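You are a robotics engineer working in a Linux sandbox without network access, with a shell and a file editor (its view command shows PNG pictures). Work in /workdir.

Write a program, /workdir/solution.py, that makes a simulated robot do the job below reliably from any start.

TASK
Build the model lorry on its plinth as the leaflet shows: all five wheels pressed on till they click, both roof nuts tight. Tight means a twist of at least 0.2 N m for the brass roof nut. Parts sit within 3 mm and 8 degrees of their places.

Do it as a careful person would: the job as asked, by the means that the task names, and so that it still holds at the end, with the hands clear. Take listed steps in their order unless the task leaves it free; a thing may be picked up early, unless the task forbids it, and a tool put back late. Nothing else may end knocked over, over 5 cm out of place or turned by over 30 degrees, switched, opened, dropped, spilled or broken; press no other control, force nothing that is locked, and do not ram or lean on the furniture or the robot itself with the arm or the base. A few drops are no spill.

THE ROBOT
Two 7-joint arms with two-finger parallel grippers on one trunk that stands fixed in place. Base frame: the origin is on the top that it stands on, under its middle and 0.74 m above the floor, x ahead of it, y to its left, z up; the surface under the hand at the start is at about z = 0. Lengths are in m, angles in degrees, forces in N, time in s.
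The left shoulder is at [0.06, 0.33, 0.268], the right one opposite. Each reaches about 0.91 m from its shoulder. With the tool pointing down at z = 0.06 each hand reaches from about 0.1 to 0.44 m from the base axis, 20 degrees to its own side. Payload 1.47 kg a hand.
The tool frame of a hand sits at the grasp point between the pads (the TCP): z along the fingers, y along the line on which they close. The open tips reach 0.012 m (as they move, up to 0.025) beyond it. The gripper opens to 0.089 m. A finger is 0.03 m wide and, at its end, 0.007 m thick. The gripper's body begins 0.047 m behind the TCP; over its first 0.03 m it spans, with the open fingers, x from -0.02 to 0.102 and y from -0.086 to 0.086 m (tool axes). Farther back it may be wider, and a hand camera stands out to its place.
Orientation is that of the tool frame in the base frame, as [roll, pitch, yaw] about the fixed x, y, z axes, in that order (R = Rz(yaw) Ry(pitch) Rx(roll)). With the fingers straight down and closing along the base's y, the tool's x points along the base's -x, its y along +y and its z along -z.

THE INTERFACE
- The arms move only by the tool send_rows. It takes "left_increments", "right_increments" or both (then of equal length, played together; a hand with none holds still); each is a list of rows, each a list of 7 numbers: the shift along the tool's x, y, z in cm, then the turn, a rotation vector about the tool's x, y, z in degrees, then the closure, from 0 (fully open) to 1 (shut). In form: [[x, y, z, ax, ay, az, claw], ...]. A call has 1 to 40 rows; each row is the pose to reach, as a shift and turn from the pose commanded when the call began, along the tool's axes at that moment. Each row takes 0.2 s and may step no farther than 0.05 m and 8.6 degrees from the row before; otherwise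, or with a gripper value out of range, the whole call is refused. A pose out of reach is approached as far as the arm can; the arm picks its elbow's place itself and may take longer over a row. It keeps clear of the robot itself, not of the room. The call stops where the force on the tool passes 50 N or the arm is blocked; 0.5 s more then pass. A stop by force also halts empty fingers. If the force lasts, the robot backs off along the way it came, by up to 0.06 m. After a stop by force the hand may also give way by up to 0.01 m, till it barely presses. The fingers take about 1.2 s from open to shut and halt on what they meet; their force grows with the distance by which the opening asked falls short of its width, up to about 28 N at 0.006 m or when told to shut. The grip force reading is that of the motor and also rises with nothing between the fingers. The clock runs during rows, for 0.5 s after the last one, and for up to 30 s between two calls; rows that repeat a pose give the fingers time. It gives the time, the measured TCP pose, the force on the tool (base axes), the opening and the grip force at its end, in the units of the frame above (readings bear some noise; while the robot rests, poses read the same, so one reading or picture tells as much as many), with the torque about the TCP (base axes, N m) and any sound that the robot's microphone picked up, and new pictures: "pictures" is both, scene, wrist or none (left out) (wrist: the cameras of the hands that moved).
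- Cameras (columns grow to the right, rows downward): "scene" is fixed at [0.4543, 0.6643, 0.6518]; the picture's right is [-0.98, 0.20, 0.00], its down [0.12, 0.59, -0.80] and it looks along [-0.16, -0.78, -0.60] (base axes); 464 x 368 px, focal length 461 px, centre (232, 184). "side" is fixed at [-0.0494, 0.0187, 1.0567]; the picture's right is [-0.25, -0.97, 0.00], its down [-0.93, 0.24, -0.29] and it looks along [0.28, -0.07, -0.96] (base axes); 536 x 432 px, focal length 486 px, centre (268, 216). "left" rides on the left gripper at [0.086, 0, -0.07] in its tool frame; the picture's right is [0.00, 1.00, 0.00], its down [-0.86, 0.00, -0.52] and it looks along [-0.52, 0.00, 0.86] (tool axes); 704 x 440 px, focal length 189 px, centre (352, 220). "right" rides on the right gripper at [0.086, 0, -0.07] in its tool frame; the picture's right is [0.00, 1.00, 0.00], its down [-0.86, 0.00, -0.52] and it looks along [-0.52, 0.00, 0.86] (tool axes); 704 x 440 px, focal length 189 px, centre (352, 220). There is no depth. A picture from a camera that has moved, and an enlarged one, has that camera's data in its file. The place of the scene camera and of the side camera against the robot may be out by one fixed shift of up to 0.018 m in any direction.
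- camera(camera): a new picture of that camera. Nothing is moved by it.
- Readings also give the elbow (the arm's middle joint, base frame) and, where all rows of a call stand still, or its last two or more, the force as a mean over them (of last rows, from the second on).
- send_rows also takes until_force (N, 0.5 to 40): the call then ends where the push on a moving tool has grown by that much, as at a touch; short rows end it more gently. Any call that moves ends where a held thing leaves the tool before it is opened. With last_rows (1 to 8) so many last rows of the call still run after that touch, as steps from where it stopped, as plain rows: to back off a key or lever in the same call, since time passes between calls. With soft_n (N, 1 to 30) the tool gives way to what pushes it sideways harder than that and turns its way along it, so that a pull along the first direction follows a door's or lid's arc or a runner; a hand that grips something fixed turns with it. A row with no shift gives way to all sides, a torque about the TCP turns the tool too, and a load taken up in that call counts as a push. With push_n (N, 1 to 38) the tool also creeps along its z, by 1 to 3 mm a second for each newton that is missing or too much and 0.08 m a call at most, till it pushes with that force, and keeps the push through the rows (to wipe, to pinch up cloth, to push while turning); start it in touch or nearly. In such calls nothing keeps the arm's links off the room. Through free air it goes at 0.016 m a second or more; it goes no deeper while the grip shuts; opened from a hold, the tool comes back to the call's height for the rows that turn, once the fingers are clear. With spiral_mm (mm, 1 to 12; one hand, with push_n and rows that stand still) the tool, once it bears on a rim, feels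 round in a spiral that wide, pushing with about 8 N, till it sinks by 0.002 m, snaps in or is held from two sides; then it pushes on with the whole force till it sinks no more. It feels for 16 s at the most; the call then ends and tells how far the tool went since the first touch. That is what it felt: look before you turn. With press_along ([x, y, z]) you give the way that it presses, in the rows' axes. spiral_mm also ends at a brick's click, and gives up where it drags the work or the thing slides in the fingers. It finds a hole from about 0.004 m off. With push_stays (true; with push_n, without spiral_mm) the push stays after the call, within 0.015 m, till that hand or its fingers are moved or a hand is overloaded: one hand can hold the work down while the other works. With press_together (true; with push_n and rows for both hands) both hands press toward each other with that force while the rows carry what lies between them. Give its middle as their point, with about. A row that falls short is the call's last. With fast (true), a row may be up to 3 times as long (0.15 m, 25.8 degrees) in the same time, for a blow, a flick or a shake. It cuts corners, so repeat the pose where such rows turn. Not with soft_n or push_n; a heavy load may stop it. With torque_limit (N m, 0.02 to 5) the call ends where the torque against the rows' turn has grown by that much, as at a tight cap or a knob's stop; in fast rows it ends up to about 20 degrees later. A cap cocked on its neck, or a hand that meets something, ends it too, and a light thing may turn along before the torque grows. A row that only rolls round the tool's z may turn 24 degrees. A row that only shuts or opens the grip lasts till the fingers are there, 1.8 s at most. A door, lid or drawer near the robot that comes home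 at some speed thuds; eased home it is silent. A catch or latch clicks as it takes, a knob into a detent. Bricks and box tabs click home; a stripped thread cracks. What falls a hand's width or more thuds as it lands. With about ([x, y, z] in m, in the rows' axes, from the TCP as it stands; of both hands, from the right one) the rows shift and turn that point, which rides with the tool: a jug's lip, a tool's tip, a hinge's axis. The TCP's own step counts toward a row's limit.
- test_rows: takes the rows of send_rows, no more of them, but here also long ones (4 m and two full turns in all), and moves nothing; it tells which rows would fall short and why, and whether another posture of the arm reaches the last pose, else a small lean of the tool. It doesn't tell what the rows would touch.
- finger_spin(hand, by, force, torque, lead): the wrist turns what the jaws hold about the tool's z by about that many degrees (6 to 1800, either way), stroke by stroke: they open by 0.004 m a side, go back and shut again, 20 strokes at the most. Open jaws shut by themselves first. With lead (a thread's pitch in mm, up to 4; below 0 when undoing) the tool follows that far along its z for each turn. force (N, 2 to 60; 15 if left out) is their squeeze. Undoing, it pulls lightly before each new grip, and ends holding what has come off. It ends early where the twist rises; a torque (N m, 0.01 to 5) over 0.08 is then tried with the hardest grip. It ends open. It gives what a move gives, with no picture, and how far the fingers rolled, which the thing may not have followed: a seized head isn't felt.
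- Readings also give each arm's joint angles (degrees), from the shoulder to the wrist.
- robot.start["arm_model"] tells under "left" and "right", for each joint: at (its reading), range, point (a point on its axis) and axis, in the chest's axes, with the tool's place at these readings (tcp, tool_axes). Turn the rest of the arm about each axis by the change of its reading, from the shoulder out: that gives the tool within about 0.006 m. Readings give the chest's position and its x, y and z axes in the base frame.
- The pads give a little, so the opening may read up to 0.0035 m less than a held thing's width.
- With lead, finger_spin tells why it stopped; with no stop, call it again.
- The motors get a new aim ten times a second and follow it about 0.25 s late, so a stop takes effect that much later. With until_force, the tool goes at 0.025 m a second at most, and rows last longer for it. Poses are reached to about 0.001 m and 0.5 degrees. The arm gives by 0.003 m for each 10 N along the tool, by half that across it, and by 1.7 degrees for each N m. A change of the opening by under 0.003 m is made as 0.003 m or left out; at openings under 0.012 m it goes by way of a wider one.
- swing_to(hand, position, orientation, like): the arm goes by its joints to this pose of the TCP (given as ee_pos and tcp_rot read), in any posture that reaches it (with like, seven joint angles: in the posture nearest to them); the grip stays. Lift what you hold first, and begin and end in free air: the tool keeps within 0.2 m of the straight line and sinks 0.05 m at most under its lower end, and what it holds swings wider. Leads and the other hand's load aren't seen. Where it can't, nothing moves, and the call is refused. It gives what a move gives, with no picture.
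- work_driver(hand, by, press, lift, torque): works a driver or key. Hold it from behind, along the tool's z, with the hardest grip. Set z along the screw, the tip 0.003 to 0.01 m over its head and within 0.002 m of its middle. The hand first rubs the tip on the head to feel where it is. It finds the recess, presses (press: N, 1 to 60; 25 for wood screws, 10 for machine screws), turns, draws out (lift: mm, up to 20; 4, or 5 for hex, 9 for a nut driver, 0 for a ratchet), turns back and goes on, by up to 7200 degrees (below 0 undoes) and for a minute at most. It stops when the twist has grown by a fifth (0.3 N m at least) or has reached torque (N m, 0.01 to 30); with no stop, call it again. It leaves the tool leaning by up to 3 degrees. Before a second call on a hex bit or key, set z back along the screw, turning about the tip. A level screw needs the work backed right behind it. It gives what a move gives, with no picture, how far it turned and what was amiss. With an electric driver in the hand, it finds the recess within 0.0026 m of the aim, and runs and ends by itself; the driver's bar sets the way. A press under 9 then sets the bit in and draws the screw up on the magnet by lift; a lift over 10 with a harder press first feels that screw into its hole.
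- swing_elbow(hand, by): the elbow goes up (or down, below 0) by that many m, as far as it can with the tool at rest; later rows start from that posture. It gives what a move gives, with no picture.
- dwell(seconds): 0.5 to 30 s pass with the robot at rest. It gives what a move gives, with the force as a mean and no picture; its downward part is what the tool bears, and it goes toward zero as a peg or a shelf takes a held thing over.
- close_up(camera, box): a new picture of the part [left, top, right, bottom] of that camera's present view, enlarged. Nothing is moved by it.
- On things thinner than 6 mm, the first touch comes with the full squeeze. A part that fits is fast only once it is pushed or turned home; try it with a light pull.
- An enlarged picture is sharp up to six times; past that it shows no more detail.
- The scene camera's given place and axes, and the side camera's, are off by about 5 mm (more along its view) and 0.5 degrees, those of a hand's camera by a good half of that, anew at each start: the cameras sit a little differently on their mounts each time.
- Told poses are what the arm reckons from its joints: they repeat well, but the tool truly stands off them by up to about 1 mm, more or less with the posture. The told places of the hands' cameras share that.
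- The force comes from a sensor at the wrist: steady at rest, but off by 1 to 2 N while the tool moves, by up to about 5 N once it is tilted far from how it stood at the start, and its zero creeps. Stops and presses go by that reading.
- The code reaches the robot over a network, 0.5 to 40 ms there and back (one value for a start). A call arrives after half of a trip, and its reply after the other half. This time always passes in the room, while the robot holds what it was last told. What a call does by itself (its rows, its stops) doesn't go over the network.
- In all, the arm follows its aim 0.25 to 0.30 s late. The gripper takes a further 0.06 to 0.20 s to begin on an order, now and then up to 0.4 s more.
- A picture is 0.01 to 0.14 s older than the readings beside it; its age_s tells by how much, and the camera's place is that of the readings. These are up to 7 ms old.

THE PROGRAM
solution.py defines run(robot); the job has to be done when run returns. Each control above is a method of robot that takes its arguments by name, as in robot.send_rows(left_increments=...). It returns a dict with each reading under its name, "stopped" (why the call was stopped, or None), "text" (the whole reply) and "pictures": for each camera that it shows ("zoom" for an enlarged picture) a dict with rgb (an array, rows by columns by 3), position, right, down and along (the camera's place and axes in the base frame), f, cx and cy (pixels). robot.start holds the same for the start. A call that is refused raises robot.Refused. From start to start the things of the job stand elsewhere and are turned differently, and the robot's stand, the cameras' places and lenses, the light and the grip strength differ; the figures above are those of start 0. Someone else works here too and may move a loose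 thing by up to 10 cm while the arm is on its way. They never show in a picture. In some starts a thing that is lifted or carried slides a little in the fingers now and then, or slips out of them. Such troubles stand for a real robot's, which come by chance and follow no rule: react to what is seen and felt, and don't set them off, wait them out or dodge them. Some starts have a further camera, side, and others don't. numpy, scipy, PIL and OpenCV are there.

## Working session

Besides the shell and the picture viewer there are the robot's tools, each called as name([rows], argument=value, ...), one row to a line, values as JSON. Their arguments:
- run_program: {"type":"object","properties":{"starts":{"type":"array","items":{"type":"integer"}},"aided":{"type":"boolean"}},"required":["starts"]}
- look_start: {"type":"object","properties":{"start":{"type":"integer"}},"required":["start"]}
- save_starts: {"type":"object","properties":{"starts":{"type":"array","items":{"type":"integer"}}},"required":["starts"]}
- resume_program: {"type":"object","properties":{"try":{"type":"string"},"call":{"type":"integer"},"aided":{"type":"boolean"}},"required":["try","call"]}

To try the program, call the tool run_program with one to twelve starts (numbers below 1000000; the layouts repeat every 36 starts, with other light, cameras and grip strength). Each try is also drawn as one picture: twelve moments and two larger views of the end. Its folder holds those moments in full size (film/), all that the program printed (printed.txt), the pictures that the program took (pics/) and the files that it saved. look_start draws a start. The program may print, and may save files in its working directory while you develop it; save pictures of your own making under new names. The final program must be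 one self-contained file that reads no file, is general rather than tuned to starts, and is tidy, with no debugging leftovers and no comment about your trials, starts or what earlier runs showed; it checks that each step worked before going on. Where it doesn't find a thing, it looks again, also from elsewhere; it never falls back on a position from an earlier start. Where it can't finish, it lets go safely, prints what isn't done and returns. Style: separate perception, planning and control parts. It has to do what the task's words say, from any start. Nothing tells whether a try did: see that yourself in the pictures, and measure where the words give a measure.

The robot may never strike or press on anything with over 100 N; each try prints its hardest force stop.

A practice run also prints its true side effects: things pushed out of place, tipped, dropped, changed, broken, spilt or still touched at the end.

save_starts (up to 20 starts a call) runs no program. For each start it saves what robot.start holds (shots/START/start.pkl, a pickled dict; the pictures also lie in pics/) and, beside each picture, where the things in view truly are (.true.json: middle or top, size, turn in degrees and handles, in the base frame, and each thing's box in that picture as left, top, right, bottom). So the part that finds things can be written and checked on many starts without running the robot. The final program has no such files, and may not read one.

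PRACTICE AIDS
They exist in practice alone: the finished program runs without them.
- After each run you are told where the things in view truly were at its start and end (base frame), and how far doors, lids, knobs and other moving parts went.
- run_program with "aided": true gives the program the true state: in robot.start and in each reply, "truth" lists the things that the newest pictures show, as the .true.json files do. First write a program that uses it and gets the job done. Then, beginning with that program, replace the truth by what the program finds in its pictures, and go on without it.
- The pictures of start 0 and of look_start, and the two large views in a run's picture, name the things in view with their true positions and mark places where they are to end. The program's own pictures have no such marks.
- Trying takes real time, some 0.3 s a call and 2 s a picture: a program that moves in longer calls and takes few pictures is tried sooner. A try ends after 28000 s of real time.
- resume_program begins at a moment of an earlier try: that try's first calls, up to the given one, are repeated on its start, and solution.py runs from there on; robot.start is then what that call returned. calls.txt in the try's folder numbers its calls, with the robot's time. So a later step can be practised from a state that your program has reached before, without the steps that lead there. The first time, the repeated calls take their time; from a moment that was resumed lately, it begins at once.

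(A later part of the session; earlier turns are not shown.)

```bash
cd /workdir && cat src/c4_bench.py src/c2_search.py src/c3_room.py
```

```text
# How far a pose may be off what is known of it: shifts and turns.
LOOSE = np.array([4 * MM, 4 * MM, 0.6 * MM, 0.4 * DEG, 0.4 * DEG, 5 * DEG])
SEATED = np.array([1.5 * MM, 1.5 * MM, 2.5 * MM, 2 * DEG, 2 * DEG, 3 * DEG])
ASKEW = np.array([2 * MM, 2 * MM, 2.5 * MM, 8 * DEG, 8 * DEG, 8 * DEG])
PINNED = np.array([0.5 * MM, 0.5 * MM, 0.3 * MM, 0.2 * DEG, 0.2 * DEG, 0.8 * DEG])
GRIPPED = np.array([0.6 * MM, 0.3 * MM, 0.7 * MM, 0.4 * DEG, 0.5 * DEG, 0.4 * DEG])
SLIPPED = np.array([3 * MM, 0.4 * MM, 6 * MM, 1 * DEG, 12 * DEG, 1 * DEG])


class Bench:
    """All that is known of the kit and of the room."""

    def __init__(self):
        self.things = [Thing(kind) for kind in KIT]
        self.room = Room()
        self.chassis = self.all(CHASSIS)[0]
        for slot in SLOTS:
            self.things.append(Thing(slot.kind))
            self.things[-1].put(slot.pose(), self.bearer(slot))

    def all(self, kind):
        return [thing for thing in self.things if thing.kind is kind]

    @property
    def lost(self):
        return [thing for thing in self.things if thing.mounting is None]

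    @property
    def fallen(self):
        """The lost parts that may lie any way up."""
        return [thing for thing in self.lost if thing.last_seen is not None and thing.kind not in BASES]

    @property
    def placed(self):
        return [thing for thing in self.things if thing.root.mounting is not None]

    @property
    def standing(self):
        return [thing for thing in self.placed if thing.bearer is None]

    def bearer(self, place):
        return self.all(place.bearer)[0] if place.bearer else None

    def where(self, place, out=0.0):
        return self.bearer(place).pose @ place.pose(out) if place.bearer else place.pose(out)

    def goal(self, place, part, out=0.0):
        """A part's pose so far out of a place, turned as little as can be from how it is now."""
        return part.kind.nearest(self.where(place, out), part.pose)

    def misfit(self, place, part):
        """How far a part is out along the way into a place, how far off that way, and how far turned."""
        goal = self.goal(place, part)
        way = unit(self.where(place, 1.0)[:3, 3] - goal[:3, 3])
        shift = part.pose[:3, 3] - goal[:3, 3]
        tilt = np.arccos(np.clip(goal[:3, 2] @ part.pose[:3, 2], -1, 1))
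        return shift @ way, np.linalg.norm(np.cross(shift, way)), tilt if part.kind.turns > 2 else gap(goal, part.pose)[1]

    def occupant(self, place):
        """The part that sits in a place, or that waits there to be made fast."""
        for part in self.bearer(place).load:
            if part.kind is place.kind and part in self.placed:
                out, aside, turned = self.misfit(place, part)
                if -4 * MM < out < (2.8 + 2 * place.short) * MM and aside < 2.8 * MM and turned < (7 + 2.5 * place.short) * DEG:
                    return part
        return None

    @staticmethod
    @contextmanager
    def supposing(mountings):
        """Take some things to have other mountings for a while; with None, a thing is taken to be away."""
        kept = {thing: thing.mounting for thing in mountings}
        for thing in kept:
            thing.mounting = mountings[thing]
        yield
        for thing in kept:
            thing.mounting = kept[thing]

    def level(self):
        for thing in self.standing:
            thing.pose = thing.kind.levelled(thing.pose)

    def drawn(self, without=()):
        return [(thing.kind.shape, thing.pose) for thing in self.placed if thing not in without]

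    def surface(self, near, without=(), within=0.16):
        """Points all over the things round a point."""
        points = np.vstack([np.zeros((0, 3))] + [carry(where, shape.surface) for shape, where in self.drawn(without)
                                                 if np.linalg.norm(where[:3, 3] - near) < within + 2 * shape.radius])
        return points[np.linalg.norm(points - near, axis=1) < within]

    def _stage(self, view, thing):
        """Tell a view what may hide a thing and its load from it."""
        view.blockers = [(*view.hand, -1.5 * MM)] + [
            (shape, where, 0.5 * MM) for shape, where in self.drawn(thing.family)
            if np.linalg.norm(where[:3, 3] - thing.pose[:3, 3]) < 0.06 + shape.radius + thing.kind.shape.radius]

    def _accept(self, view, thing, fit, needed):
        """Take over a fitted pose if edges, silhouette and colour all bear it out."""
        missing, likeness = view.missing(thing.whole, fit.pose), view.likeness(thing.kind, fit.pose)
        trace("measure", thing, fit, missing, likeness)
        mirrored = 0.3 if thing.kind is CHASSIS and fit.support > 0.5 else 0.02
        if fit.support < needed or missing > 0.002 / thing.whole.radius + mirrored or likeness < 0.15 and not thing.load:
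            return False
        thing.pose = fit.pose
        return True

    def measure(self, view, thing, spread, needed=0.33):
        """Bring a thing's pose up to date from a view. Tells whether it was found near where it was taken to be."""
        self._stage(view, thing)
        shape, guess = thing.whole, thing.pose if thing.bearer else thing.kind.levelled(thing.pose)
        fit = follow(view, shape, guess, spread)
        fit.pose = settle_depth(view, shape, guess, fit.pose, spread)
        return self._accept(view, thing, fit, needed)

    def shows(self, view, thing):
        """Whether a view shows enough of a thing, if that is where it is taken to be, to tell."""
        self._stage(view, thing)
        return len(view.edges(thing.whole, thing.pose)[0]) > 50

    def measure_fitted(self, view, part):
        """Find a fitted part within the play of its pins."""
        part.mounting = part.anchor
        self.measure(view, part, PINNED)

    def measure_held(self, view, part):
        """Find a part in the hand: as it was gripped, unless the view clearly shows that it has slid."""
        self._stage(view, part)
        shape, axes, gripped = part.whole, part.bearer.pose[:3, :3], part.bearer.pose @ part.anchor
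        ways = [axes[:, 2], *([unit(Z - axes[2, 1] * axes[:, 1])] if axes[2, 2] > -0.9 else [])]
        starts = [shifted(gripped, slide * MM * way) for way in ways for slide in (-8, -4, 4, 8)]
        fit, *rivals = (fit_edges(view, shape, start, GRIPPED, 1.2 * MM, axes) for start in (gripped, *starts))
        if max(each.support for each in (fit, *rivals)) < 0.36:
            rivals.append(track(view, shape, gripped, SLIPPED, axes))
        best = max(rivals, key=lambda rival: rival.support)
        if best.support < fit.support + 0.05:
            return self._accept(view, part, fit, 0.3)
        if found := self._accept(view, part, best, 0.35):
            part.anchor = part.mounting
        return found

    def forget_moved(self, view):
        """Give up the poses of things where a wide view shows the bare table instead. Tells which."""
        moved = []
        for thing in self.standing:
            core = view.core(thing.whole, thing.pose, 5 * MM)
            if np.count_nonzero(core & view.open_table) > max(0.015 * np.count_nonzero(core), 12):
                trace("forgot", thing.kind.name)
                thing.mark()
                thing.lose()
                moved.append(thing)
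        return moved

    def _foreign(self, view):
        """The patches of a view that neither the table nor known things account for, each with what may hide more of it."""
        hidden = view.covered(self.drawn() + [view.hand], 3 * MM)
        return [(patch, hidden) for patch in find_patches(view, ~view.bare & ~hidden)]

    def _tinged(self, view, kind):
        """The same for patches of a kind's colours, also before things of other colours, that border on what is known."""
        alike = [thing for thing in self.placed if set(thing.kind.colours.split()) & set(kind.colours.split())]
        hidden = view.covered([(thing.kind.shape, thing.pose) for thing in alike] + [view.hand], 2 * MM)
        known = ndimage.binary_dilation(view.open_table | view.covered(self.drawn(), 0), iterations=4)
        return [(patch, hidden) for patch in find_patches(view, view.showing(kind) & ~hidden) if (patch & known).any()]

    def _framed(self, view, patches, largest):
        """For those patches of a wide view that are not too large or too far off, points that frame them."""
        for patch, _ in patches:
            pixels = np.argwhere(patch)[:, ::-1]
            middle, size = (pixels.min(0) + pixels.max(0)) / 2, np.ptp(pixels, axis=0)
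            spot = view.on_level(middle, 0.01)
            if size.max() * view.pixel_size(spot) < largest and unit(spot - view.camera[:3, 3])[2] < -0.55:
                yield view.camera[:3, 3] + view.rays(middle + np.outer([-1, 1], 0.62 * size + 5))

    def strangers(self, view):
        """Frames round what may be things not yet known."""
        return list(self._framed(view, self._foreign(view), 0.45))

    def signs(self, view, kind):
        """Frames round what may be a fallen part of a kind."""
        return list(self._framed(view, self._tinged(view, kind) + self._foreign(view), 2.8 * kind.shape.radius))

    def explains(self, view, point):
        """Whether a known thing covers the pixel of a point."""
        column, row = np.rint(view.project(point)).astype(int)
        return view.covered(self.drawn(), 2 * MM)[row, column]

    def identify(self, view):
        """Give a pose to each lost thing that a close view clearly shows. One lost since the start is upright."""
        view.blockers = [(*view.hand, -1.5 * MM)]
        for patch, hidden in self._foreign(view):
            fits = {}
            for kind, thing in {thing.kind: thing for thing in self.lost}.items():
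                if view.showing(kind)[patch].mean() > 0.15:
                    rests = kind.rests if thing in self.fallen else kind.rests[:1]
                    fits[thing] = recognise(view, patch, hidden, thing.whole, rests)
            trace("identify", fits)
            *_, second, first = sorted([0.3, 0, *(fit.support for fit in fits.values())])
            if first > 0.3 and (first > 0.55 or second <= max(0.3, 0.6 * first)):
                best = max(fits, key=lambda thing: fits[thing].support)
                best.put(fits[best].pose)

    def rummage(self, view, part):
        """Give a pose to a fallen part if a close view shows it, on or against whatever it may be."""
        view.blockers = [(*view.hand, -1.5 * MM)] + [(shape, where, 2 * MM) for shape, where in self.drawn()]
        ground = Ground(self.surface(view.on_level(view.size / 2, 0.02), within=0.25), view.camera[:3, 3])
        for patch, hidden in self._tinged(view, part.kind) + self._foreign(view):
            area = patch.sum() * view.pixel_size(view.on_level(centroid(patch), 0.02)) ** 2
            if 0.2 < area / part.kind.shape.radius**2 < 4.5 and view.showing(part.kind)[patch].mean() > 0.25:
                fit = recognise_askew(view, patch, hidden, part.kind, ground)
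                trace("identify", {part: fit})
                if fit.support > 0.45:
                    return part.put(fit.pose)

    def map_room(self, view):
        self.room.carve(view, view.open_table | view.covered(self.drawn(), 5 * MM) & ~view.covered([view.hand], 0))
        for thing in self.standing:
            self.room.clear(thing.corners, 0.025)


def trace(*details):
    pass


ON_TABLE = np.array([5 * MM, 5 * MM, 0.5 * MM, 0.1 * DEG, 0.1 * DEG, 8 * DEG])
ON_THINGS = np.array([4 * MM, 4 * MM, 2 * MM, 10 * DEG, 10 * DEG, 10 * DEG])


def find_patches(view, solid):
    """The whole patches that some pixels of a view make up, less thin cords."""
    scale = view.pixel_size(view.on_level(view.size / 2, 0))
    brush = cv2.getStructuringElement(cv2.MORPH_ELLIPSE, (1 + 2 * int(np.clip(3.2 * MM / scale, 2, 12)),) * 2)
    holes, _ = ndimage.label(~solid)
    solid = solid | (np.bincount(holes.ravel()) * scale**2 < (9 * MM) ** 2)[holes]
    labels, count = ndimage.label(cv2.morphologyEx(solid.astype(np.uint8), cv2.MORPH_OPEN, brush))
    cut = np.r_[labels[0], labels[-1], labels[:, 0], labels[:, -1]]
    patches = [ndimage.binary_fill_holes(labels == label) for label in range(1, count + 1) if label not in cut]
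    return [patch for patch in patches if patch.sum() * view.pixel_size(view.on_level(centroid(patch), 0)) ** 2 > (11 * MM) ** 2]


def centroid(mask):
    moments = cv2.moments(mask.astype(np.uint8))
    return np.array([moments["m10"], moments["m01"]]) / max(moments["m00"], 1)


def overlap(first, second):
    return np.count_nonzero(first & second) / max(np.count_nonzero(first | second), 1)


class Ground:
    """The table with some things on it, as the heights on which a part that an eye sees may have come to lie."""

    CELL = 4 * MM

    def __init__(self, points, eye):
        self.eye = eye
        self.corner = points[:, :2].min(0, initial=1) - 3 * self.CELL
        cells = np.rint((points[:, :2] - self.corner) / self.CELL).astype(int)
        heights = np.zeros(cells.max(0, initial=0) + 4)
        np.maximum.at(heights, tuple(cells.T), points[:, 2])
        self.heights = ndimage.grey_erosion(ndimage.grey_closing(heights, 2), 3)

    def lodge(self, shape, where):
        """A pose slid along the line of sight, up from the table, till nothing of the shape is in the ground."""
        points = carry(where, shape.surface[::1 + len(shape.surface) // 150])
        sight = self.eye - carry(where, shape.middle)
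        slides = (np.arange(70)[:, None] * 1.5 * MM - carry(where, shape.corners)[:, 2].min()) * sight / sight[2]
        x, y, z = np.moveaxis(points + slides[:, None], -1, 0)
        under = ndimage.map_coordinates(self.heights, (np.array([x, y]) - self.corner[:, None, None]) / self.CELL, order=0)
        return shifted(where, slides[(z > under - MM).all(1).argmax()])


def match_outline(view, patch, hidden, shape, rest, yaws, ground=None, shrink=3):
    """The places and turns at which a shape, resting in a given way, covers a patch best, each with how well."""
    small, seen = patch[::shrink, ::shrink], ~hidden[::shrink, ::shrink]
    middle, aim = carry(rest, shape.middle), centroid(patch)
    poses, scores = [], []
    for yaw in np.linspace(0, 2 * np.pi, yaws, endpoint=False):
        where = pose(view.on_level(aim, middle[2]), turn(Z, yaw)) @ pose(-middle) @ rest
        where = ground.lodge(shape, where) if ground else where
        drawn, level = view.silhouette(shape, where, shrink) & seen, carry(where, shape.middle)[2]
        if not (ground or 0.3 < drawn.sum() / max(small.sum(), 1) < 3):
            return []
        poses.append(shifted(where, (1.4 if ground else 1) * np.subtract(*view.on_level([aim, centroid(drawn) * shrink], level))))
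        scores.append(overlap(view.silhouette(shape, poses[-1], shrink) & seen, small))
    scores = np.array(scores)
    peaks = (scores >= ndimage.maximum_filter1d(scores, max(yaws // 8, 3), mode="wrap")) & (scores > 0.55)
    return [Fit(poses[index], scores[index]) for index in np.argsort(-scores) if peaks[index]][:4]


def recognise(view, patch, hidden, shape, rests):
    """The pose on the table at which a shape explains a patch best, scored by its edges and by its silhouette."""
    def judge(guess, enough):
        fit = track(view, shape, guess, ON_TABLE, reach=max(4 * MM, 0.06 * shape.radius), enough=enough)
        fit.pose = slid(guess, fit.pose)
        drawn = view.silhouette(shape, fit.pose)
        shown = drawn.any() and np.mean(hidden[drawn]) < 0.25
        return Fit(fit.pose, shown * fit.support * overlap(drawn & ~hidden, patch) ** 2)

    yaws = int(np.clip(shape.radius / MM, 24, 90))
    fits = [judge(guess.pose, 0) for rest in rests for guess in match_outline(view, patch, hidden, shape, rest, yaws)]
    fits += [judge(fit.pose, 0.7) for fit in fits if fit.support > 0.25 and shape.radius > 0.06]
    return max(fits, key=lambda fit: fit.support, default=Fit(np.eye(4), 0.0))


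def recognise_askew(view, patch, hidden, kind, ground):
    """The same for a part in any attitude, lying on or against other things."""
    def judge(guess, enough):
        fit = track(view, kind.shape, ground.lodge(kind.shape, guess), ON_THINGS, reach=4 * MM, enough=enough)
        where = ground.lodge(kind.shape, fit.pose)
        cover = overlap(view.silhouette(kind.shape, where) & ~hidden, patch)
        sound = view.missing(kind.shape, where) < 0.06 and view.likeness(kind, where) > 0.3
        return Fit(where, sound * fit.support * min(fit.count / 80, 1) * min(cover / 0.8, 1))

    def best(fits, count):
        return sorted(fits, key=lambda fit: -fit.support)[:count]

    guesses = [guess for rest in kind.attitudes for guess in match_outline(view, patch, hidden, kind.shape, rest, 20, ground)]
    fits = best([judge(guess.pose, 0) for guess in best(guesses, 40)], 4)
    return best([Fit(np.eye(4), 0.0), *fits, *(judge(fit.pose, 0.75) for fit in fits if fit.support > 0.25)], 1)[0]


class Room:
    """What stands round the kit, as a map of heights that every glimpse of bare table cuts down."""

    CELL = 0.0125
    CORNER = np.array([-0.45, -1.25, 0.0])
    CELLS = (120, 184, 72)
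    TALLEST = 0.28

    def __init__(self):
        self.spots = self.CORNER + np.moveaxis(np.indices(self.CELLS[:2] + (1,)), 0, -1)[:, :, 0] * self.CELL
        self.heights = np.full(self.CELLS[:2], self.TALLEST)
        self.field = None

    def carve(self, view, free):
        """Lower the map under every ray that ends on one of the free pixels."""
        for level in np.arange(0, self.TALLEST, self.CELL):
            points = self.spots + level * Z
            seen = cv2.remap(free.astype(np.uint8), view.project(points).astype(np.float32), None, cv2.INTER_NEAREST)
            seen = (seen > 0) & (unit(points - view.camera[:3, 3])[..., 2] < -0.4)
            self.heights[seen] = np.minimum(self.heights[seen], level)

    def clear(self, points, margin):
        """Take off the map a thing that is known better, given points all over it."""
        outline = cv2.convexHull(np.rint((points - self.CORNER)[:, 1::-1] / self.CELL).astype(np.int32))
        footprint = cv2.fillConvexPoly(np.zeros(self.CELLS[:2], np.uint8), outline, 1)
        self.heights[ndimage.distance_transform_edt(footprint == 0) * self.CELL <= margin] = 0

    def top(self):
        """The table top's cells, and those behind it where the robot stands; beyond them are the walls."""
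        labels, _ = ndimage.label(self.heights == 0)
        sizes = np.bincount(labels.ravel())
        cells = np.argwhere((labels > 0) & (sizes[labels] > 60))
        cells = np.vstack([cells, cells * [0, 1]])[:, ::-1].astype(np.int32)
        return cv2.fillConvexPoly(np.zeros(self.CELLS[:2], np.uint8), cv2.convexHull(cells), 1) > 0

    def settle(self):
        """Work out how far each place is from the room. Where the robot stands there is nothing but the robot."""
        robot = np.linalg.norm(self.spots[:, :, None] - FEET, axis=-1).min(-1) < 0.1
        heights = np.minimum(self.heights, ndimage.grey_dilation(ndimage.grey_opening(self.heights, 2), 3))
        heights = np.where(robot | (self.spots[..., 0] < 0.03), 0, heights)
        heights = np.where(self.top(), heights, np.inf)
        solid = np.arange(self.CELLS[2]) * self.CELL < heights[..., None] - 1e-6
        self.field = (ndimage.distance_transform_edt(~solid) - 0.5) * self.CELL

    def open_spots(self, radius):
        """Spots before the robot with the table top seen for so far round them, and room for a hand above."""
        inside = ndimage.distance_transform_edt((self.heights == 0) & self.top()) * self.CELL
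        roomy = (inside > radius) & (self.clearance(self.spots + 0.1 * Z) > 0.11) & (self.spots[..., 0] > 0.1 + radius)
        return self.spots[roomy]

    def crest(self, point, within):
        """The nearest spot, if any is so near to a point, that is mapped as tall only because it was not seen."""
        spots = self.spots[(self.heights == self.TALLEST) & (self.clearance(self.spots + 0.1 * Z) < 0) & self.top()]
        distances = np.linalg.norm((spots - point)[:, :2], axis=1)
        return spots[distances.argmin()] if distances.min(initial=np.inf) < within else None

    def clearance(self, points):
        if self.field is None:
            return np.full(points.shape[:-1], 1.0)
        cells = np.moveaxis((points - self.CORNER) / self.CELL, -1, 0)
        return ndimage.map_coordinates(self.field, cells, order=1, mode="nearest")
```

```bash
cd /workdir && cat src/d3_planner.py
```

```text
TAKING_PLAY = 5 * MM
LEAVING_PLAY = 3.5 * MM
SQUEEZE_OPENING = 76 * MM
NUT_WIDTH = 24.2 * MM
NUT_OPENING = 35 * MM


def opened(width, play):
    """The opening that leaves so much play on each side of a width; the gripper has no small ones."""
    return min(max(width + 2 * play, 13 * MM), FULL_OPENING)


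def footprint(points):
    return cv2.convexHull(points[:, :2].astype(np.float32))


@lru_cache(maxsize=None)
def holds_cleanly(kind, grasp):
    """Whether nothing but the pads touches the part."""
    return draw_hand(grasp.width + MM).distance(carry(inverse(grasp.tool), kind.shape.surface)) > -0.1 * MM


class Berth:
    """A part as it lies, or as it is to be set down in a place, and the ways in which a hand can attend to it there."""

    def __init__(self, reach, part, place=None):
        self.reach, self.part, self.place = reach, part, place
        self.threaded = bool(place and place.threaded)
        where = reach.bench.where(place, 0 if self.threaded else place.short * MM) if place else part.pose
        self.poses = where @ part.kind.twins
        self.others = reach.bench.surface(carry(where, part.kind.shape.middle), part.family)
        if place and not place.way[2]:
            outside = reach.bench.where(place, (place.entry + 7) * MM)
            self.others = np.vstack([self.others, self.others + where[:3, 3] - outside[:3, 3]])
        moved = inverse(part.pose) if part.load else None
        self.all = skyline(np.vstack([self.others, carry(where, part.kind.shape.surface)] + [
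            carry(where @ moved @ thing.pose, thing.kind.shape.surface) for thing in part.family[1:]]))
        self.others = skyline(self.others)
        self.uprightness = part.kind.uprightness(where)
        self.out_of_reach = set()
        self._crowding, self._stands = {}, {}

    def awkwardness(self, grasps):
        """For each grasp and each twin, the cost of how far the hand leans and of how low its camera looks from."""
        tools = np.array([grasp.tool for grasp in grasps])
        rising = np.einsum("tj,njk->ntk", self.poses[:, 2, :3], tools[:, :3, :3])
        lean, camera = np.arccos(np.clip(-rising[..., 2], -1, 1)), rising @ CAMERA[:3, 3]
        lowest = (rising @ HAND_CORNERS.T).min(-1) + tools[:, :, 3] @ self.poses[:, 2].T
        allowed = (lean < 62 * DEG) & (lowest > 0) & ((camera > -0.015) | bool(self.place and self.place.rough))
        if self.threaded:
            allowed &= (lean < 2 * DEG) & (np.abs(tools[:, :2, 3]).max(1, keepdims=True) < 0.1 * MM)
        return np.where(allowed, 0.15 * (lean / (15 * DEG)) ** 1.3 + 15 * np.maximum(0.066 - camera, 0), np.inf)

    def tools(self, grasp):
        """The tool poses at which the hand has room for a grasp, each with its cost, the least awkward first."""
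        costs = self.awkwardness([grasp])[0]
        wide = opened(grasp.width, LEAVING_PLAY if self.place else TAKING_PLAY)
        for twin in np.argsort(costs)[:np.count_nonzero(costs < costs.min() + 0.5)]:
            tool = self.poses[twin] @ grasp.tool
            if (grasp, twin) not in self._crowding:
                cost = crowding(tool, wide, self.all)
                self._crowding[grasp, twin] = cost if cost == np.inf else max(cost, crowding(tool, grasp.width, self.others))
            if self._crowding[grasp, twin] < np.inf:
                yield tool, costs[twin] + self._crowding[grasp, twin]

    def stands(self, arm, wrist, grasps):
        """The best stand for each of those grasps that have one."""
        known = self._stands.setdefault((arm, wrist), {})
        asked = [(grasp, tool, cost) for grasp in grasps if grasp not in known for tool, cost in self.tools(grasp)]
        found = {grasp: [] for grasp in grasps if grasp not in known}
        for (grasp, _, cost), stand in zip(asked, self.reach.stands(arm, wrist, [tool for _, tool, _ in asked])):
            if stand:
                stand.cost += cost
                found[grasp].append(stand)
        known.update({grasp: cheapest(with_sweeps(all_round) if self.threaded else all_round)
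                      for grasp, all_round in found.items()})
        return {grasp: known[grasp] for grasp in grasps if known[grasp]}


def shortlist(*berths, bearable=np.isfinite):
    """The grasps for which the hand has room at all of some berths, with their costs: the best first, a few of a family."""
    kind, listed = berths[0].part.kind, Counter()
    bounds = [grasp.flaw for grasp in kind.grasps] + sum(berth.awkwardness(kind.grasps).min(1) for berth in berths)
    queue = sorted((bounds[index], index, False) for index in np.flatnonzero(bounds < np.inf))
    while queue and bearable(queue[0][0]):
        cost, index, checked = heapq.heappop(queue)
        grasp = kind.grasps[index]
        if listed[grasp.family] == 2 or grasp.family in berths[0].out_of_reach:
            continue
        if checked:
            listed[grasp.family] += 1
            yield cost, grasp
        elif all(any(berth.tools(grasp)) for berth in berths) and holds_cleanly(kind, grasp):
            cost = grasp.flaw + sum(next(berth.tools(grasp))[1] for berth in berths)
            heapq.heappush(queue, (cost, index, True))


@dataclass(eq=False)
class Move:
    """One hand takes a part with a grasp, at a stand, and sets it down in a place."""
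    part: Thing
    grasp: Grasp
    stand: Stand
    place: Place
    cost: float


class Planner:
    """Chooses which part is brought how, and where a hand has to stand to make it fast."""

    def __init__(self, bench, reach):
        self.bench = bench
        self.reach = reach

    def transfer(self, first, second, limit=np.inf):
        """The best way for one hand from one berth to another. The first berth is the one asked first."""
        best, ranked = None, shortlist(first, second, bearable=lambda cost: cost < limit)
        sizes = itertools.chain([2], itertools.repeat(8))
        while chunk := list(itertools.islice(ranked, next(sizes))):
            unreached = {grasp.family for cost, grasp in chunk if limit == np.inf}
            for surcharge, arm, wrist in self.reach.modes():
                here = first.stands(arm, wrist, [grasp for cost, grasp in chunk if cost + surcharge < limit])
                unreached -= {grasp.family for grasp in here}
                for grasp, stand in second.stands(arm, wrist, list(here)).items():
                    cost = surcharge + grasp.flaw + here[grasp].cost + stand.cost
                    if cost < limit:
                        best, limit = Move(first.part, grasp, here[grasp], second.place, cost), cost - 0.05
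            first.out_of_reach |= unreached
        return best

    def next_move(self, parts, place):
        """The move that brings one of some parts to a place, or else to where it can be taken up better."""
        pairs = [(Berth(self.reach, part), Berth(self.reach, part, place)) for part in parts]
        upright = [(start, goal) for start, goal in pairs if start.uprightness > 0.9]
        best = None
        for start, goal in upright:
            if not best or best.cost > 0.9:
                best = self.transfer(start, goal, best.cost if best else np.inf) or best
        for start, goal in upright:
            if not best or best.cost > 3:
                best = cheapest([best, self.relay(start, goal)])
        for start, goal in pairs:
            if (start, goal) not in upright:
                best = best or self.righting(start) or self.transfer(start, goal) or self.shuffling(start)
        return best

    def relay(self, start, goal):
        """A move to a stop from which the goal can be gained."""
        part, moves = start.part, []
        for move, between in self._stopovers(start, [*self.slots(part), *self.stops(part, part.kind.rests[:1])]):
            if onward := self.transfer(goal, between):
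                moves.append(replace(move, cost=move.cost + 1 + onward.cost))
            if len(moves) == 3:
                break
        return cheapest(moves)

    def righting(self, start):
        """A move that leaves a fallen part in a slot, or nearer to upright.

        Where the hand cannot turn so far, or the table is in its way, the part is left to tip or fall the last bit.
        """
        part, kind = start.part, start.part.kind
        better = [rest for rest in kind.rests if kind.uprightness(rest) > start.uprightness + 0.3]
        tips = kind.tips if better else []
        for stops in (self.slots(part), *(self.stops(part, [rest]) for rest in better),
                      self.stops(part, tips, fall=1), self.stops(part, tips + better, fall=11)):
            if best := cheapest(move for move, _ in itertools.islice(self._stopovers(start, stops), 4)):
                return best
        return None

    def shuffling(self, start):
        """A move that lays a fallen part elsewhere and turned otherwise, so that it can be righted."""
        stopovers = self._stopovers(start, self.stops(start.part, start.part.kind.rests))
        return next((move for move, between in itertools.islice(stopovers, 24) if self.righting(between)), None)

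    def _stopovers(self, start, stops):
        """The moves from a berth to those of some stops that can be reached, each with the berth that it leads to."""
        for stop in stops:
            between = Berth(self.reach, start.part, stop)
            if move := self.transfer(start, between):
                yield move, between

    def slots(self, part):
        """The empty slots in the racks that a part fits."""
        return (slot for slot in SLOTS if slot.kind is part.kind and self.bench.bearer(slot) in self.bench.placed
                and not self.bench.occupant(slot))

    def stops(self, part, rests, reserved=(), fall=0):
        """Places on open spots of the table where a part can be put down for a while, or let fall (mm)."""
        kind, spots = part.kind, self.open_spots(part, reserved)
        for rest in rests:
            yaws = np.arange(0, 360 / (kind.turns if abs(rest[2, 2]) > 0.9 else 1), 45) * DEG
            for spot, yaw in itertools.product(spots, yaws):
                where = pose(spot, turn(Z, yaw)) @ shifted(rest, -carry(rest, kind.shape.middle) * [1, 1, 0])
                yield Place(kind, None, where[:3, 3] / MM, 3 + fall, where[:3, :3], short=fall)

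    def open_spots(self, part, reserved, count=4):
        """A few spots, well apart and off any reserved ground, with room for a part and easy for both arms to reach."""
        radius = part.kind.shape.radius
        spots = self.bench.room.open_spots(radius + 0.02)
        taken = [*reserved, *(footprint(thing.corners) for thing in self.bench.standing if thing is not part)]
        room = -np.array([max(cv2.pointPolygonTest(each, spot[:2], True) for each in taken) for spot in spots]) - radius
        from_feet = np.linalg.norm(spots[:, None] - FEET, axis=-1)
        costs = (from_feet[:, 1:].max(1) - 6 * np.minimum(room, 0.07) - 3 * np.minimum(from_feet.min(1), 0.26))
        chosen = []
        for index in np.argsort(costs):
            if room[index] > 0.025 and all(np.linalg.norm(spots[index] - spot) > 0.09 for spot in chosen):
                chosen.append(spots[index])
        return chosen[:count]

    def putting(self, arm, place):
        """The stand at which an arm can set down in a place what it holds."""
        return Berth(self.reach, arm.held, place).stands(arm, arm.wrist, [arm.grasp]).get(arm.grasp)

    def stowing(self, arm):
        """Places where an arm can be rid of what it holds: a slot, a steady rest, or at worst just as it is held."""
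        part = arm.held
        for stops in (self.slots(part), self.stops(part, [*part.kind.rests, part.kind.resting(part.pose[:3, :3])])):
            yield from itertools.islice((stop for stop in stops if self.putting(arm, stop)), 1)

    def squeezing(self, step):
        """A stand with one fingertip on a wheel's hub, just under the axle, and the other behind the deck's pins."""
        side, chassis = step.way[1], self.bench.chassis
        tilt = turn(X, -side * 21 * DEG)
        hub = np.array([step.spot[0], side * 49, AXLE_LEVEL - 5.5]) * MM
        middle = hub + tilt @ [0, -side * 0.0285, tip_reach(0.056)]
        tools = [chassis.pose @ pose(middle, tilt @ hand_down(yaw)) for yaw in (0, np.pi)]
        return self.reach.best_stand(tools, SQUEEZE_OPENING, self.bench.surface(tools[0][:3, 3], chassis.family))

    def _all_round(self, step, height):
        spot = self.bench.where(step, height)[:3, 3]
        return [pose(spot, hand_down(yaw)) for yaw in np.arange(0, 360, 15) * DEG]

    def pressing(self, step):
        """A stand with the shut fingertips a little above the steering wheel."""
        tools = self._all_round(step, 17 * MM + tip_reach(0))
        return self.reach.best_stand(tools, 0, self.bench.surface(tools[0][:3, 3]))

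    def screwing(self, step):
        """A stand with the fingers round a nut, well off the roof."""
        tools = self._all_round(step, 6 * MM + tip_reach(NUT_WIDTH))
        return self.reach.best_stand(tools, NUT_OPENING, np.zeros((0, 3)), turning=True)


class Arranger:
    """Plans the moves that make room for the arms: the chassis or a rack is shifted, or a part is put aside."""

    def __init__(self, bench, reach, planner):
        self.bench = bench
        self.reach = reach
        self.planner = planner

    def better_site(self, steps):
        """The next move toward having the chassis, shifted as little as will do, where the arms can see to some steps.

        None if it stands well as it is, or if no such site is near.
        """
        chassis, steps = self.bench.chassis, list(steps)
        if self._workable(steps):
            return None
        span = np.arange(-5, 6) * 0.02
        for site, swept, blockers in self._sites(chassis, itertools.product(span, span, np.arange(-4, 5) * 15 * DEG)):
            away = dict.fromkeys(blockers)
            with self.bench.supposing({chassis: site, **away}):
                workable = self._workable(steps)
            with self.bench.supposing(away):
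                slide = workable and self._sliding(chassis, site)
            if slide and (move := self._removal(blockers, swept) if blockers else slide):
                return move
        return None

    def _workable(self, steps):
        """Whether all of some steps are in easy reach. One that is not is put first, to be asked first next time."""
        hard = next((step for step in steps if not self._in_easy_reach(step)), None)
        steps.sort(key=lambda step: step is not hard)
        return hard is None

    def _in_easy_reach(self, step):
        on_bed = next(each for each in LEAFLET if each.kind is BED).pose() if step.bearer is BED else np.eye(4)
        where = on_bed @ step.pose()
        direct = Place(step.kind, CHASSIS, where[:3, 3] / MM, step.entry, where[:3, :3], step.way, step.short)
        if step.kind is WHEEL and not ((stand := self.planner.squeezing(step)) and stand.cost < 1.6):
            return False
        berth = Berth(self.reach, Thing(step.kind), direct)
        ranked = list(itertools.islice(shortlist(berth), 6))
        grasps = [grasp for cost, grasp in ranked if cost < min(ranked[0][0] + 0.12, 1.0)]
        return any(stand.cost < 1.5 for _, arm, wrist in self.reach.modes() if not wrist
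                   for stand in berth.stands(arm, wrist, grasps).values())

    def effort(self, part):
        """The least cost at which a hand can take a part where it lies."""
        berth = Berth(self.reach, part)
        grasps = [grasp for _, grasp in itertools.islice(shortlist(berth), 30)]
        return min((surcharge + grasp.flaw + stand.cost for surcharge, arm, wrist in self.reach.modes()
                    for grasp, stand in berth.stands(arm, wrist, grasps).items()), default=np.inf)

    def towing(self, rack):
        """A move that draws a rack a little aside, if that makes it much easier to take what it holds."""
        def hardest(site):
            with self.bench.supposing({rack: site}):
                return max(map(self.effort, rack.load), default=0)

        shifts = [(*(0.038 * turn(Z, bearing) @ X)[:2], yaw) for bearing in np.arange(8) * 45 * DEG
                  for yaw in (0, 20 * DEG, -20 * DEG)]
        limit = min(hardest(rack.pose) - 0.8, 9)
        sites = [(hardest(site), site) for site, _, blockers in self._sites(rack, shifts) if limit > 1 and not blockers]
        moves = (self._sliding(rack, site) for cost, site in sorted(sites, key=lambda each: each[0]) if cost < limit)
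        return next(filter(None, moves), None)

    def clearing(self, part):
        """A move that takes away a neighbour which keeps the hands from a part."""
        near = sorted((thing for thing in self.bench.standing if thing is not part and thing.kind not in BASES),
                      key=lambda thing: np.linalg.norm(thing.middle - part.middle))[:4]
        for count in range(1, 5) if self.effort(part) == np.inf else ():
            for group in itertools.combinations(near, count):
                with self.bench.supposing(dict.fromkeys(group)):
                    helps = self.effort(part) < np.inf
                if helps and (move := self._removal(group, footprint(cuboid(part.middle, 0.1)))):
                    return move
        return None

    def _removal(self, parts, reserved):
        """A move that puts one of some parts on an open spot, off some reserved ground."""
        for part in parts:
            start = Berth(self.reach, part)
            stops = self.planner.stops(part, [part.kind.resting(part.pose[:3, :3])], [reserved])
            for stop in itertools.islice(stops, 12):
                if move := self.planner.transfer(start, Berth(self.reach, part, stop)):
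                    return move
        return None

    def _sites(self, thing, shifts):
        """Of some shifts and turns of a thing, those that only loose parts hinder, the least troublesome first.

        For each: the site, the ground that is swept on the way there, and those parts.
        """
        home, sole = thing.pose, thing.kind.shape.surface[::7]
        sole = sole[sole[:, 2] < sole[:, 2].min() + MM]
        others = {other: footprint(other.corners) for other in self.bench.standing if other is not thing}

        def room(site):
            spots = carry(site, sole)
            return min(np.linalg.norm(spots[:, None] - FEET, axis=-1).min() - 0.063, spots[:, 0].min() - 0.05,
                       self.bench.room.clearance(spots + 0.01 * Z).min())

        found = []
        for x, y, yaw in shifts:
            way = [pose(home[:3, 3] + [share * x, share * y, 0], turn(Z, share * yaw) @ home[:3, :3]) for share in (0, 0.5, 1)]
            swept = footprint(np.vstack([carry(site, thing.kind.shape.corners) + offset
                                         for site, margin in zip(way, (0, 5, 12)) for offset in cuboid(0, margin * MM)]))
            blockers = [other for other, ground in others.items() if cv2.intersectConvexConvex(swept, ground)[0] > 0]
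            if all(other.kind not in BASES for other in blockers) and min(map(room, way[1:])) > min(room(home), 0.012):
                found.append((np.hypot(np.hypot(x, y), 0.1 * yaw) + 0.04 * len(blockers), way[-1], swept, blockers))
        return [each[1:] for each in sorted(found, key=lambda each: each[0])]

    def _sliding(self, thing, site):
        """A move of the chassis or a rack that the hand can make without leaving the table."""
        place = Place(thing.kind, None, site[:3, 3] / MM, 0, site[:3, :3])
        start, goal = Berth(self.reach, thing), Berth(self.reach, thing, place)
        for _, grasp in itertools.islice(shortlist(start, goal), 12):
            for _, arm, wrist in self.reach.modes():
                here, there = (berth.stands(arm, wrist, [grasp]).get(grasp) for berth in (start, goal))
                if here and there and grasp.flaw < 0.5 and np.abs(here.above - there.above).max() < 100 * DEG:
                    return Move(thing, grasp, here, place, here.cost + there.cost)
        return None
```

```bash
cd /workdir && cat src/d2_reach.py src/d1_kinematics.py
```

```text
def skyline(points, cell=1.5 * MM):
    """The highest of the points over each spot."""
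    points = points[np.argsort(-points[:, 2])]
    return points[np.unique(np.floor(points[:, :2] / cell) @ [1e4, 1], return_index=True)[1]]


def crowding(tool, opening, points):
    """The cost of bringing the hand straight down among some points: none with room to spare, infinite with none."""
    hand, back = draw_hand(round(opening, 4), with_camera=True), inverse(tool)
    corners = carry(tool, hand.corners).reshape(-1, 8, 3)
    lowest = corners[..., 2].min()
    if lowest < 1.3 * MM:
        return np.inf
    low, high = corners.min(1).T[..., None] - 4 * MM, corners.max(1).T[..., None] + 4 * MM
    x, y, z = np.ascontiguousarray(points.T)
    near = ((z > low[2]) & (x > low[0]) & (x < high[0]) & (y > low[1]) & (y < high[1])).any(0)
    local, below = carry(back, points[near]), carry(back, tool[:3, 3] - 100 * Z)
    for skin, cost in ((3 * MM, 0.0), (1.3 * MM, 0.18)):
        if not len(local) or not len(local := local[hand.hides(local, below, -skin)]):
            return cost + 0.1 * (lowest < 2.4 * MM)
    return np.inf


@dataclass(eq=False)
class Stand:
    """An arm's way to a tool pose: from a gate at travel level to a hover, and straight down from there.

    above is the posture at the gate; sweep is how far the hand can roll on, once it is there.
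    """
    arm: "Arm"
    tool: np.ndarray
    hover: np.ndarray
    gate: np.ndarray
    above: np.ndarray
    cost: float
    sweep: float = 0.0


def cheapest(options):
    return min(filter(None, options), key=lambda option: option.cost, default=None)


def with_sweeps(stands):
    """Of one arm's stands all round an upright axis, those from which the hand can roll on for long."""
    kept = []
    for stand in stands:
        alike = [other.above[6] for other in stands if np.abs(other.above - stand.above)[:6].max() < 3 * DEG]
        for ahead in sorted(np.subtract(alike, stand.above[6])):
            if 0 < ahead - stand.sweep < 20 * DEG:
                stand.sweep = ahead
        if stand.sweep > 130 * DEG:
            stand.cost += 0.5 * max(290 * DEG - stand.sweep, 0)
            kept.append(stand)
    return kept


class Reach:
    """Finds postures and routes that keep an arm clear of the room and of the rest of the robot."""

    JOINT_ROOM = 4 * DEG
    CLEARANCE = 4 * MM
    RETREATS = (0.0, 0.06, 0.12)

    # What a route has to keep from all round it and from the table: as a rule, and where there is no other way.
    MARGINS = ((0.02, 0.17), (0.01, 0.17), (0.0, 0.15))

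    def __init__(self, bench, arms):
        self.bench = bench
        self.arms = arms
        self.shunned = []
        self.slack = 0.0

    def other(self, arm):
        return next(each for each in self.arms if each is not arm)

    def modes(self):
        """Each arm with each way of turning its wrist, and what it costs to take to that."""
        return sorted(((0.15 * rank + 0.6 * abs(wrist), arm, wrist) for rank, arm in enumerate(self.arms)
                       for wrist in Chain.STYLES), key=lambda mode: mode[0])

    def clearance(self, arm, postures, other_posture=Chain.PARKED):
        """How far the arm keeps, in each posture, from the room and from the rest of the robot."""
        other = self.other(arm).chain
        centres, radii, inboard = arm.chain.balls(postures)
        other_centres, other_radii, _ = other.balls(other_posture[None])
        body = np.vstack([POLE_BALLS, other.column, np.c_[other_centres[0], other_radii]])
        gaps = self.bench.room.clearance(centres) - radii
        for balls, first in ((body, 0), (arm.chain.column, inboard)):
            apart = np.linalg.norm(centres[:, first:, None] - balls[:, :3], axis=-1) - balls[:, 3]
            gaps[:, first:] = np.minimum(gaps[:, first:], apart.min(-1) - radii[first:])
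        return gaps.min(1)

    def _strain(self, arm, paths, style):
        """For each path of tool poses, the posture at its end and how near to its limits the arm comes on it."""
        postures, room = arm.chain.solve(np.reshape(paths, (-1, 4, 4)), style)
        clearance = self.clearance(arm, postures).reshape(len(paths), -1).min(1)
        postures, room = postures.reshape(len(paths), -1, 7), room.reshape(len(paths), -1).min(1)
        sound = (room > self.JOINT_ROOM) & (clearance > self.CLEARANCE - self.slack) & (np.ptp(postures[..., 6], axis=1) < 2)
        strain = 0.7 * (1 - np.clip(room / (20 * DEG), 0, 1)) + 1 - np.minimum(clearance / 0.04, 1)
        return postures[:, -1], np.where(sound, strain, np.inf)

    def _approach(self, tool, retreat):
        """The poses from a hover up to a gate that lies so far back from the nearest of the robot's feet."""
        away = min(((tool[:3, 3] - foot) * [1, 1, 0] for foot in FEET), key=np.linalg.norm)
        lift = HOVER
        if retreat and tool[2, 3] < 0.05:
            lift = min(self.bench.surface(tool[:3, 3], within=0.08)[:, 2].max(initial=0) + 8 * MM, HOVER)
        hover = raised(tool, min(tool[2, 3] + lift, TRAVEL_LEVEL))
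        gate = shifted(raised(tool, TRAVEL_LEVEL), retreat * unit(away))
        return hover, (hover + gate) / 2, gate

    def _passes(self, midway):
        return crowding(shifted(midway, -0.04 * Z), 0.06, self.bench.surface(midway[:3, 3])) < np.inf

    def stands(self, arm, wrist, tools):
        """For each of some tool poses the arm's best stand, or None."""
        found = [None] * len(tools)
        in_range = [index for index, tool in enumerate(tools) if np.linalg.norm(tool[:3, 3] - arm.chain.foot) < 0.92]
        for rank, style in enumerate(Chain.STYLES[wrist]):
            wanted = [index for index in in_range if not found[index] or found[index].cost > 0.7]
            low = dict(zip(wanted, self._strain(arm, [tools[index] for index in wanted], style)[1])) if wanted else {}
            for retreat in self.RETREATS:
                paths = {index: self._approach(tools[index], retreat) for index in low if low[index] < np.inf}
                if not paths:
                    break
                for index, above, strain in zip(paths, *self._strain(arm, list(paths.values()), style)):
                    if strain < np.inf and Chain.wrist(above) == wrist and (not retreat or self._passes(paths[index][1])):
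                        cost = max(strain, low.pop(index)) + 0.2 * bool(rank) + 2 * retreat
                        stand = Stand(arm, tools[index], *paths[index][::2], above, cost)
                        found[index] = cheapest([found[index], stand])
        for stand in filter(None, found):
            stand.cost += self._misgiving(stand) + 0.02 * abs(stand.above[6] - arm.posture[6])
        return found

    def _misgiving(self, stand):
        """What speaks against a stand because others have led nowhere with the arm, or with the hand, held much the same."""
        return sum(0.7 * (bad.arm is stand.arm and np.abs(bad.above - stand.above).max() < 25 * DEG)
                   + 0.4 * (np.abs((bad.tool * stand.tool).sum(0)[1:3]).min() > 0.9 and gap(bad.tool, stand.tool)[0] < 0.03)
                   for bad in self.shunned)

    def best_stand(self, tools, opening, points, turning=False, modes=None):
        """The best stand of either arm at any of some tool poses, with the hand coming down among some points."""
        fitting = [(tool, cost) for tool in tools if (cost := crowding(tool, opening, points)) < np.inf]
        best = None
        for surcharge, arm, wrist in modes or self.modes():
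            if not best or surcharge < best.cost:
                stands = self.stands(arm, wrist, [tool for tool, _ in fitting])
                for stand, (_, cost) in zip(stands, fitting):
                    if stand:
                        stand.cost += cost + surcharge
                stands = list(filter(None, stands))
                best = cheapest([best, *(with_sweeps(stands) if turning else stands)])
        return best

    def lookouts(self, spot):
        """Stands from which a hand's camera has a spot of the table and its surroundings in view."""
        for arm in self._watchers(spot):
            x, y, _ = spot - arm.chain.foot
            bearing = np.arctan2(y, x)
            above = arm.chain.foot + np.clip(np.hypot(x, y), 0.24, 0.55) * turn(Z, bearing) @ X
            yaws = bearing + (-1 if arm.posture[6] > 0 else 1) * np.array([90, 0, -90]) * DEG
            yield from self._aloft(arm, [pose(above, hand_down(yaw)) for yaw in yaws])

    def vantages(self, spots, outward):
        """Stands with a hand's camera right above one of some spots, looking back against a direction."""
        yaws = np.arctan2(outward[1], outward[0]) + np.array([0, 70, -70]) * DEG
        for spot, arm in itertools.product(spots, self._watchers(spots[0])):
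            yield from self._aloft(arm, [pose(spot, hand_down(yaw)) @ pose(-CAMERA[:3, 3]) for yaw in yaws])

    def _watchers(self, spot):
        return sorted(self.arms, key=lambda arm: bool(arm.held) + abs(np.linalg.norm(spot - arm.chain.foot) - 0.35))

    def _aloft(self, arm, tools):
        return filter(None, self.stands(arm, arm.wrist, [raised(tool, LOOKOUT_LEVEL) for tool in tools]))

    def routes(self, arm, goal):
        """Chains of postures that lead an arm to a goal through free air: the shortest first, the tight ones last."""
        def ways_out(posture):
            tool, tucked = arm.chain.forward(posture[None])[0][0], arm.chain.tucked(posture)
            style = posture / DEG, Chain.STYLES[Chain.wrist(posture)][0][1]
            lifted, room = arm.chain.solve([raised(tool, LOOKOUT_LEVEL)], style)
            ways = [[], [tucked], [np.r_[tucked[:6], 0]]]
            return ways + ([[lifted[0]], [lifted[0], tucked]] if room[0] > 0 else [])

        chains = [np.array([arm.posture, *out, *back[::-1], goal])
                  for out, back in itertools.product(ways_out(arm.posture), ways_out(goal))]
        chains.sort(key=lambda chain: (np.abs(np.diff(chain, axis=0)).max(1) + 0.3).sum())
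        for (room, floor), chain in itertools.product(self.MARGINS, chains):
            path = np.vstack([np.linspace(first, last, 4 + int(np.abs(last - first).max() / (4 * DEG)))
                              for first, last in zip(chain, chain[1:])])
            centres, radii, _ = arm.chain.balls(path)
            lowest = (centres[..., 2] - radii).min(1)
            clearance = self.clearance(arm, path, self.other(arm).posture)
            if (clearance.min() > min(room, clearance[0] - 2 * MM, clearance[-1] - 2 * MM)
                    and lowest.min() > min(floor, lowest[0] - 5 * MM, lowest[-1] - 5 * MM)):
                yield [leg for first, last in zip(chain, chain[1:]) for leg in self._legs(arm, first, last)]

    def _legs(self, arm, first, last):
        """A move by the joints, cut into pieces in which the tool keeps near to a straight line."""
        places = arm.chain.forward(np.linspace(first, last, 9))[0][:, :3, 3]
        if np.linalg.norm(places - np.linspace(places[0], places[-1], 9), axis=1).max() < 0.12:
            return [last]
        return self._legs(arm, first, (first + last) / 2) + self._legs(arm, (first + last) / 2, last)


# ======================================================================================
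# Planning
# ======================================================================================

TRAVEL_LEVEL = 0.21
LOOKOUT_LEVEL = 0.34
HOVER = 0.055


class Chain:
    """An arm's chain of joints, for whole arrays of postures at once.

    The arms are mirror images. The rolling joints of one are counted the other way here, so that postures read alike.
    """

    # Ways to hold the arm, by how the wrist is turned: each a typical posture and the joint that stays as it is there.
    # The elbow out to a side gets round obstacles and the wrist's stop; the wrist turned over gets nearer to the foot.
    STYLES = {0: tuple(((0, -10 - abs(swing) / 4, swing, 115, 0, 75, 0), 2) for swing in (0, 40, -40)),
              1: (((0, -10, 0, 135, 163, -50, 0), 4),), -1: (((0, -10, 0, 135, -163, -50, 0), 4),)}
    TUCKED = {0: (0, -28, 0, 122, 0, 86), 1: (62, -24, -44, 122, 163, -77), -1: (-62, -24, 44, 122, -163, -77)}
    PARKED = np.array([0, -30, 0, 80, 0, 60, 0]) * DEG
    STRETCHED_ELBOW = 30 * DEG

    def __init__(self, start, side):
        model = start["arm_model"][side]
        chest = np.array(start["chest position"])
        self.senses = np.where(np.arange(7) % 2, 1, np.sign(model["axis"][0][2]))
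        self.zero = np.array(model["at"]) * DEG * self.senses
        self.limits = np.sort(np.array(model["range"]).T * DEG * self.senses, 0)
        self.limits[0, 3] = self.STRETCHED_ELBOW
        self.points = np.array(model["point"]) + chest
        self.axes = unit(np.array(model["axis"])) * self.senses[:, None]
        self.crosses = np.cross(np.eye(3), self.axes[:, None])
        self.tool = pose(np.array(model["tcp"]) + chest, straighten(np.transpose(model["tool_axes"])))
        self.foot = self.points[0] * [1, 1, 0]
        self.column = np.array([(*self.foot[:2], level, radius) for level, radius in (
            (0, 0.066), (0.04, 0.06), (0.08, 0.06), (0.12, 0.062), (0.17, 0.085), (0.22, 0.103), (0.28, 0.11))])

    def forward(self, postures):
        """The tool's poses, and the points and axes of the joints."""
        rotations, shifts = np.tile(np.eye(3), (len(postures), 1, 1)), np.zeros((len(postures), 3))
        points, axes = [], []
        angles, crosses = (postures - self.zero).T[..., None, None], self.crosses[:, None]
        turns = np.eye(3) + np.sin(angles) * crosses + (1 - np.cos(angles)) * (crosses @ crosses)
        for point, axis, turned in zip(self.points, self.axes, turns):
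            points.append(rotations @ point + shifts)
            axes.append(rotations @ axis)
            rotations = rotations @ turned
            shifts = points[-1] - rotations @ point
        frames = np.tile(np.eye(4), (len(postures), 1, 1))
        frames[:, :3, :3], frames[:, :3, 3] = rotations, shifts
        return frames @ self.tool, np.stack(points, 1), np.stack(axes, 1)

    def solve(self, tools, style):
        """Postures in one style for tool poses, and how far each keeps from the joints' limits."""
        tools = np.asarray(tools)
        postures = np.tile(np.multiply(style[0], DEG), (len(tools), 1))
        seeds = self.forward(postures)[0]
        have, want = (where[:, :2, 3] - self.foot[:2] for where in (seeds, tools))
        postures[:, 0] = wrap(np.arctan2(want[:, 1], want[:, 0]) - np.arctan2(have[:, 1], have[:, 0]))
        seeds, _, axes = self.forward(postures)
        roll = Rotation.from_matrix(tools[:, :3, :3] @ seeds[:, :3, :3].transpose(0, 2, 1)).as_rotvec()
        postures[:, 6] = (roll * axes[:, 6]).sum(1)
        free = np.arange(7) != style[1]
        for _ in range(25):
            reached, points, axes = self.forward(postures)
            turns = Rotation.from_matrix(tools[:, :3, :3] @ reached[:, :3, :3].transpose(0, 2, 1)).as_rotvec()
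            misses = np.c_[tools[:, :3, 3] - reached[:, :3, 3], turns]
            if np.abs(misses).max() < 1e-5:
                break
            slopes = np.concatenate([np.cross(axes, reached[:, None, :3, 3] - points), axes], 2)[:, free]
            steps = np.linalg.solve(slopes @ slopes.transpose(0, 2, 1) + 1e-5 * np.eye(6), slopes @ misses[..., None])
            postures[:, free] += steps[..., 0] / np.maximum(1, np.abs(steps).max(1) / 0.35)
        postures[:, 6] = wrap(postures[:, 6])
        room = np.minimum(postures - self.limits[0], self.limits[1] - postures).min(1)
        return postures, np.where(np.abs(misses).max(1) < 1e-4, room, -np.inf)

    @staticmethod
    def wrist(posture):
        """Which way the wrist is turned over, if at all. That cannot change while the hand carries something."""
        return int(np.sign(posture[4])) if abs(posture[4]) > 130 * DEG else 0

    def tucked(self, posture):
        """The hand drawn in and up on its present bearing, with its roll kept."""
        x, y, _ = self.forward(posture[None])[0][0, :3, 3] - self.foot
        return np.r_[np.multiply(self.TUCKED[self.wrist(posture)], DEG), posture[6]] + np.arctan2(y, x) * np.eye(7)[0]

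    def parked(self, posture, loaded):
        """Up and out of the way; with a load the hand stays the way up that it is."""
        return np.r_[np.multiply(self.TUCKED[self.wrist(posture)], DEG) if loaded else self.PARKED[:6],
                     np.clip(posture[6], -2.5, 2.5)]

    def balls(self, postures):
        """Balls that cover the moving arm: their centres for each posture, their radii, and how many lie inboard."""
        tools, points, axes = self.forward(postures)
        upper = [points[:, 0] + share * (points[:, 2] - points[:, 0]) for share in (0.35, 0.7)]
        elbow = [points[:, 3] + aside * axes[:, 3] for aside in (-0.065, 0, 0.065)]
        fore = [points[:, 4] - back * axes[:, 4] for back in (0.28, 0.21, 0.14, 0.07, 0)]
        hand = HAND_BALLS[:, :3] @ tools[:, :3, :3].transpose(0, 2, 1) + tools[:, None, :3, 3]
        radii = np.r_[0.07, 0.06, 0.068, 0.08, 0.068, 0.055, 0.05, 0.045, 0.045, 0.05, HAND_BALLS[:, 3]]
        return np.concatenate([np.stack(upper + elbow + fore, 1), hand], 1), radii, 8
```

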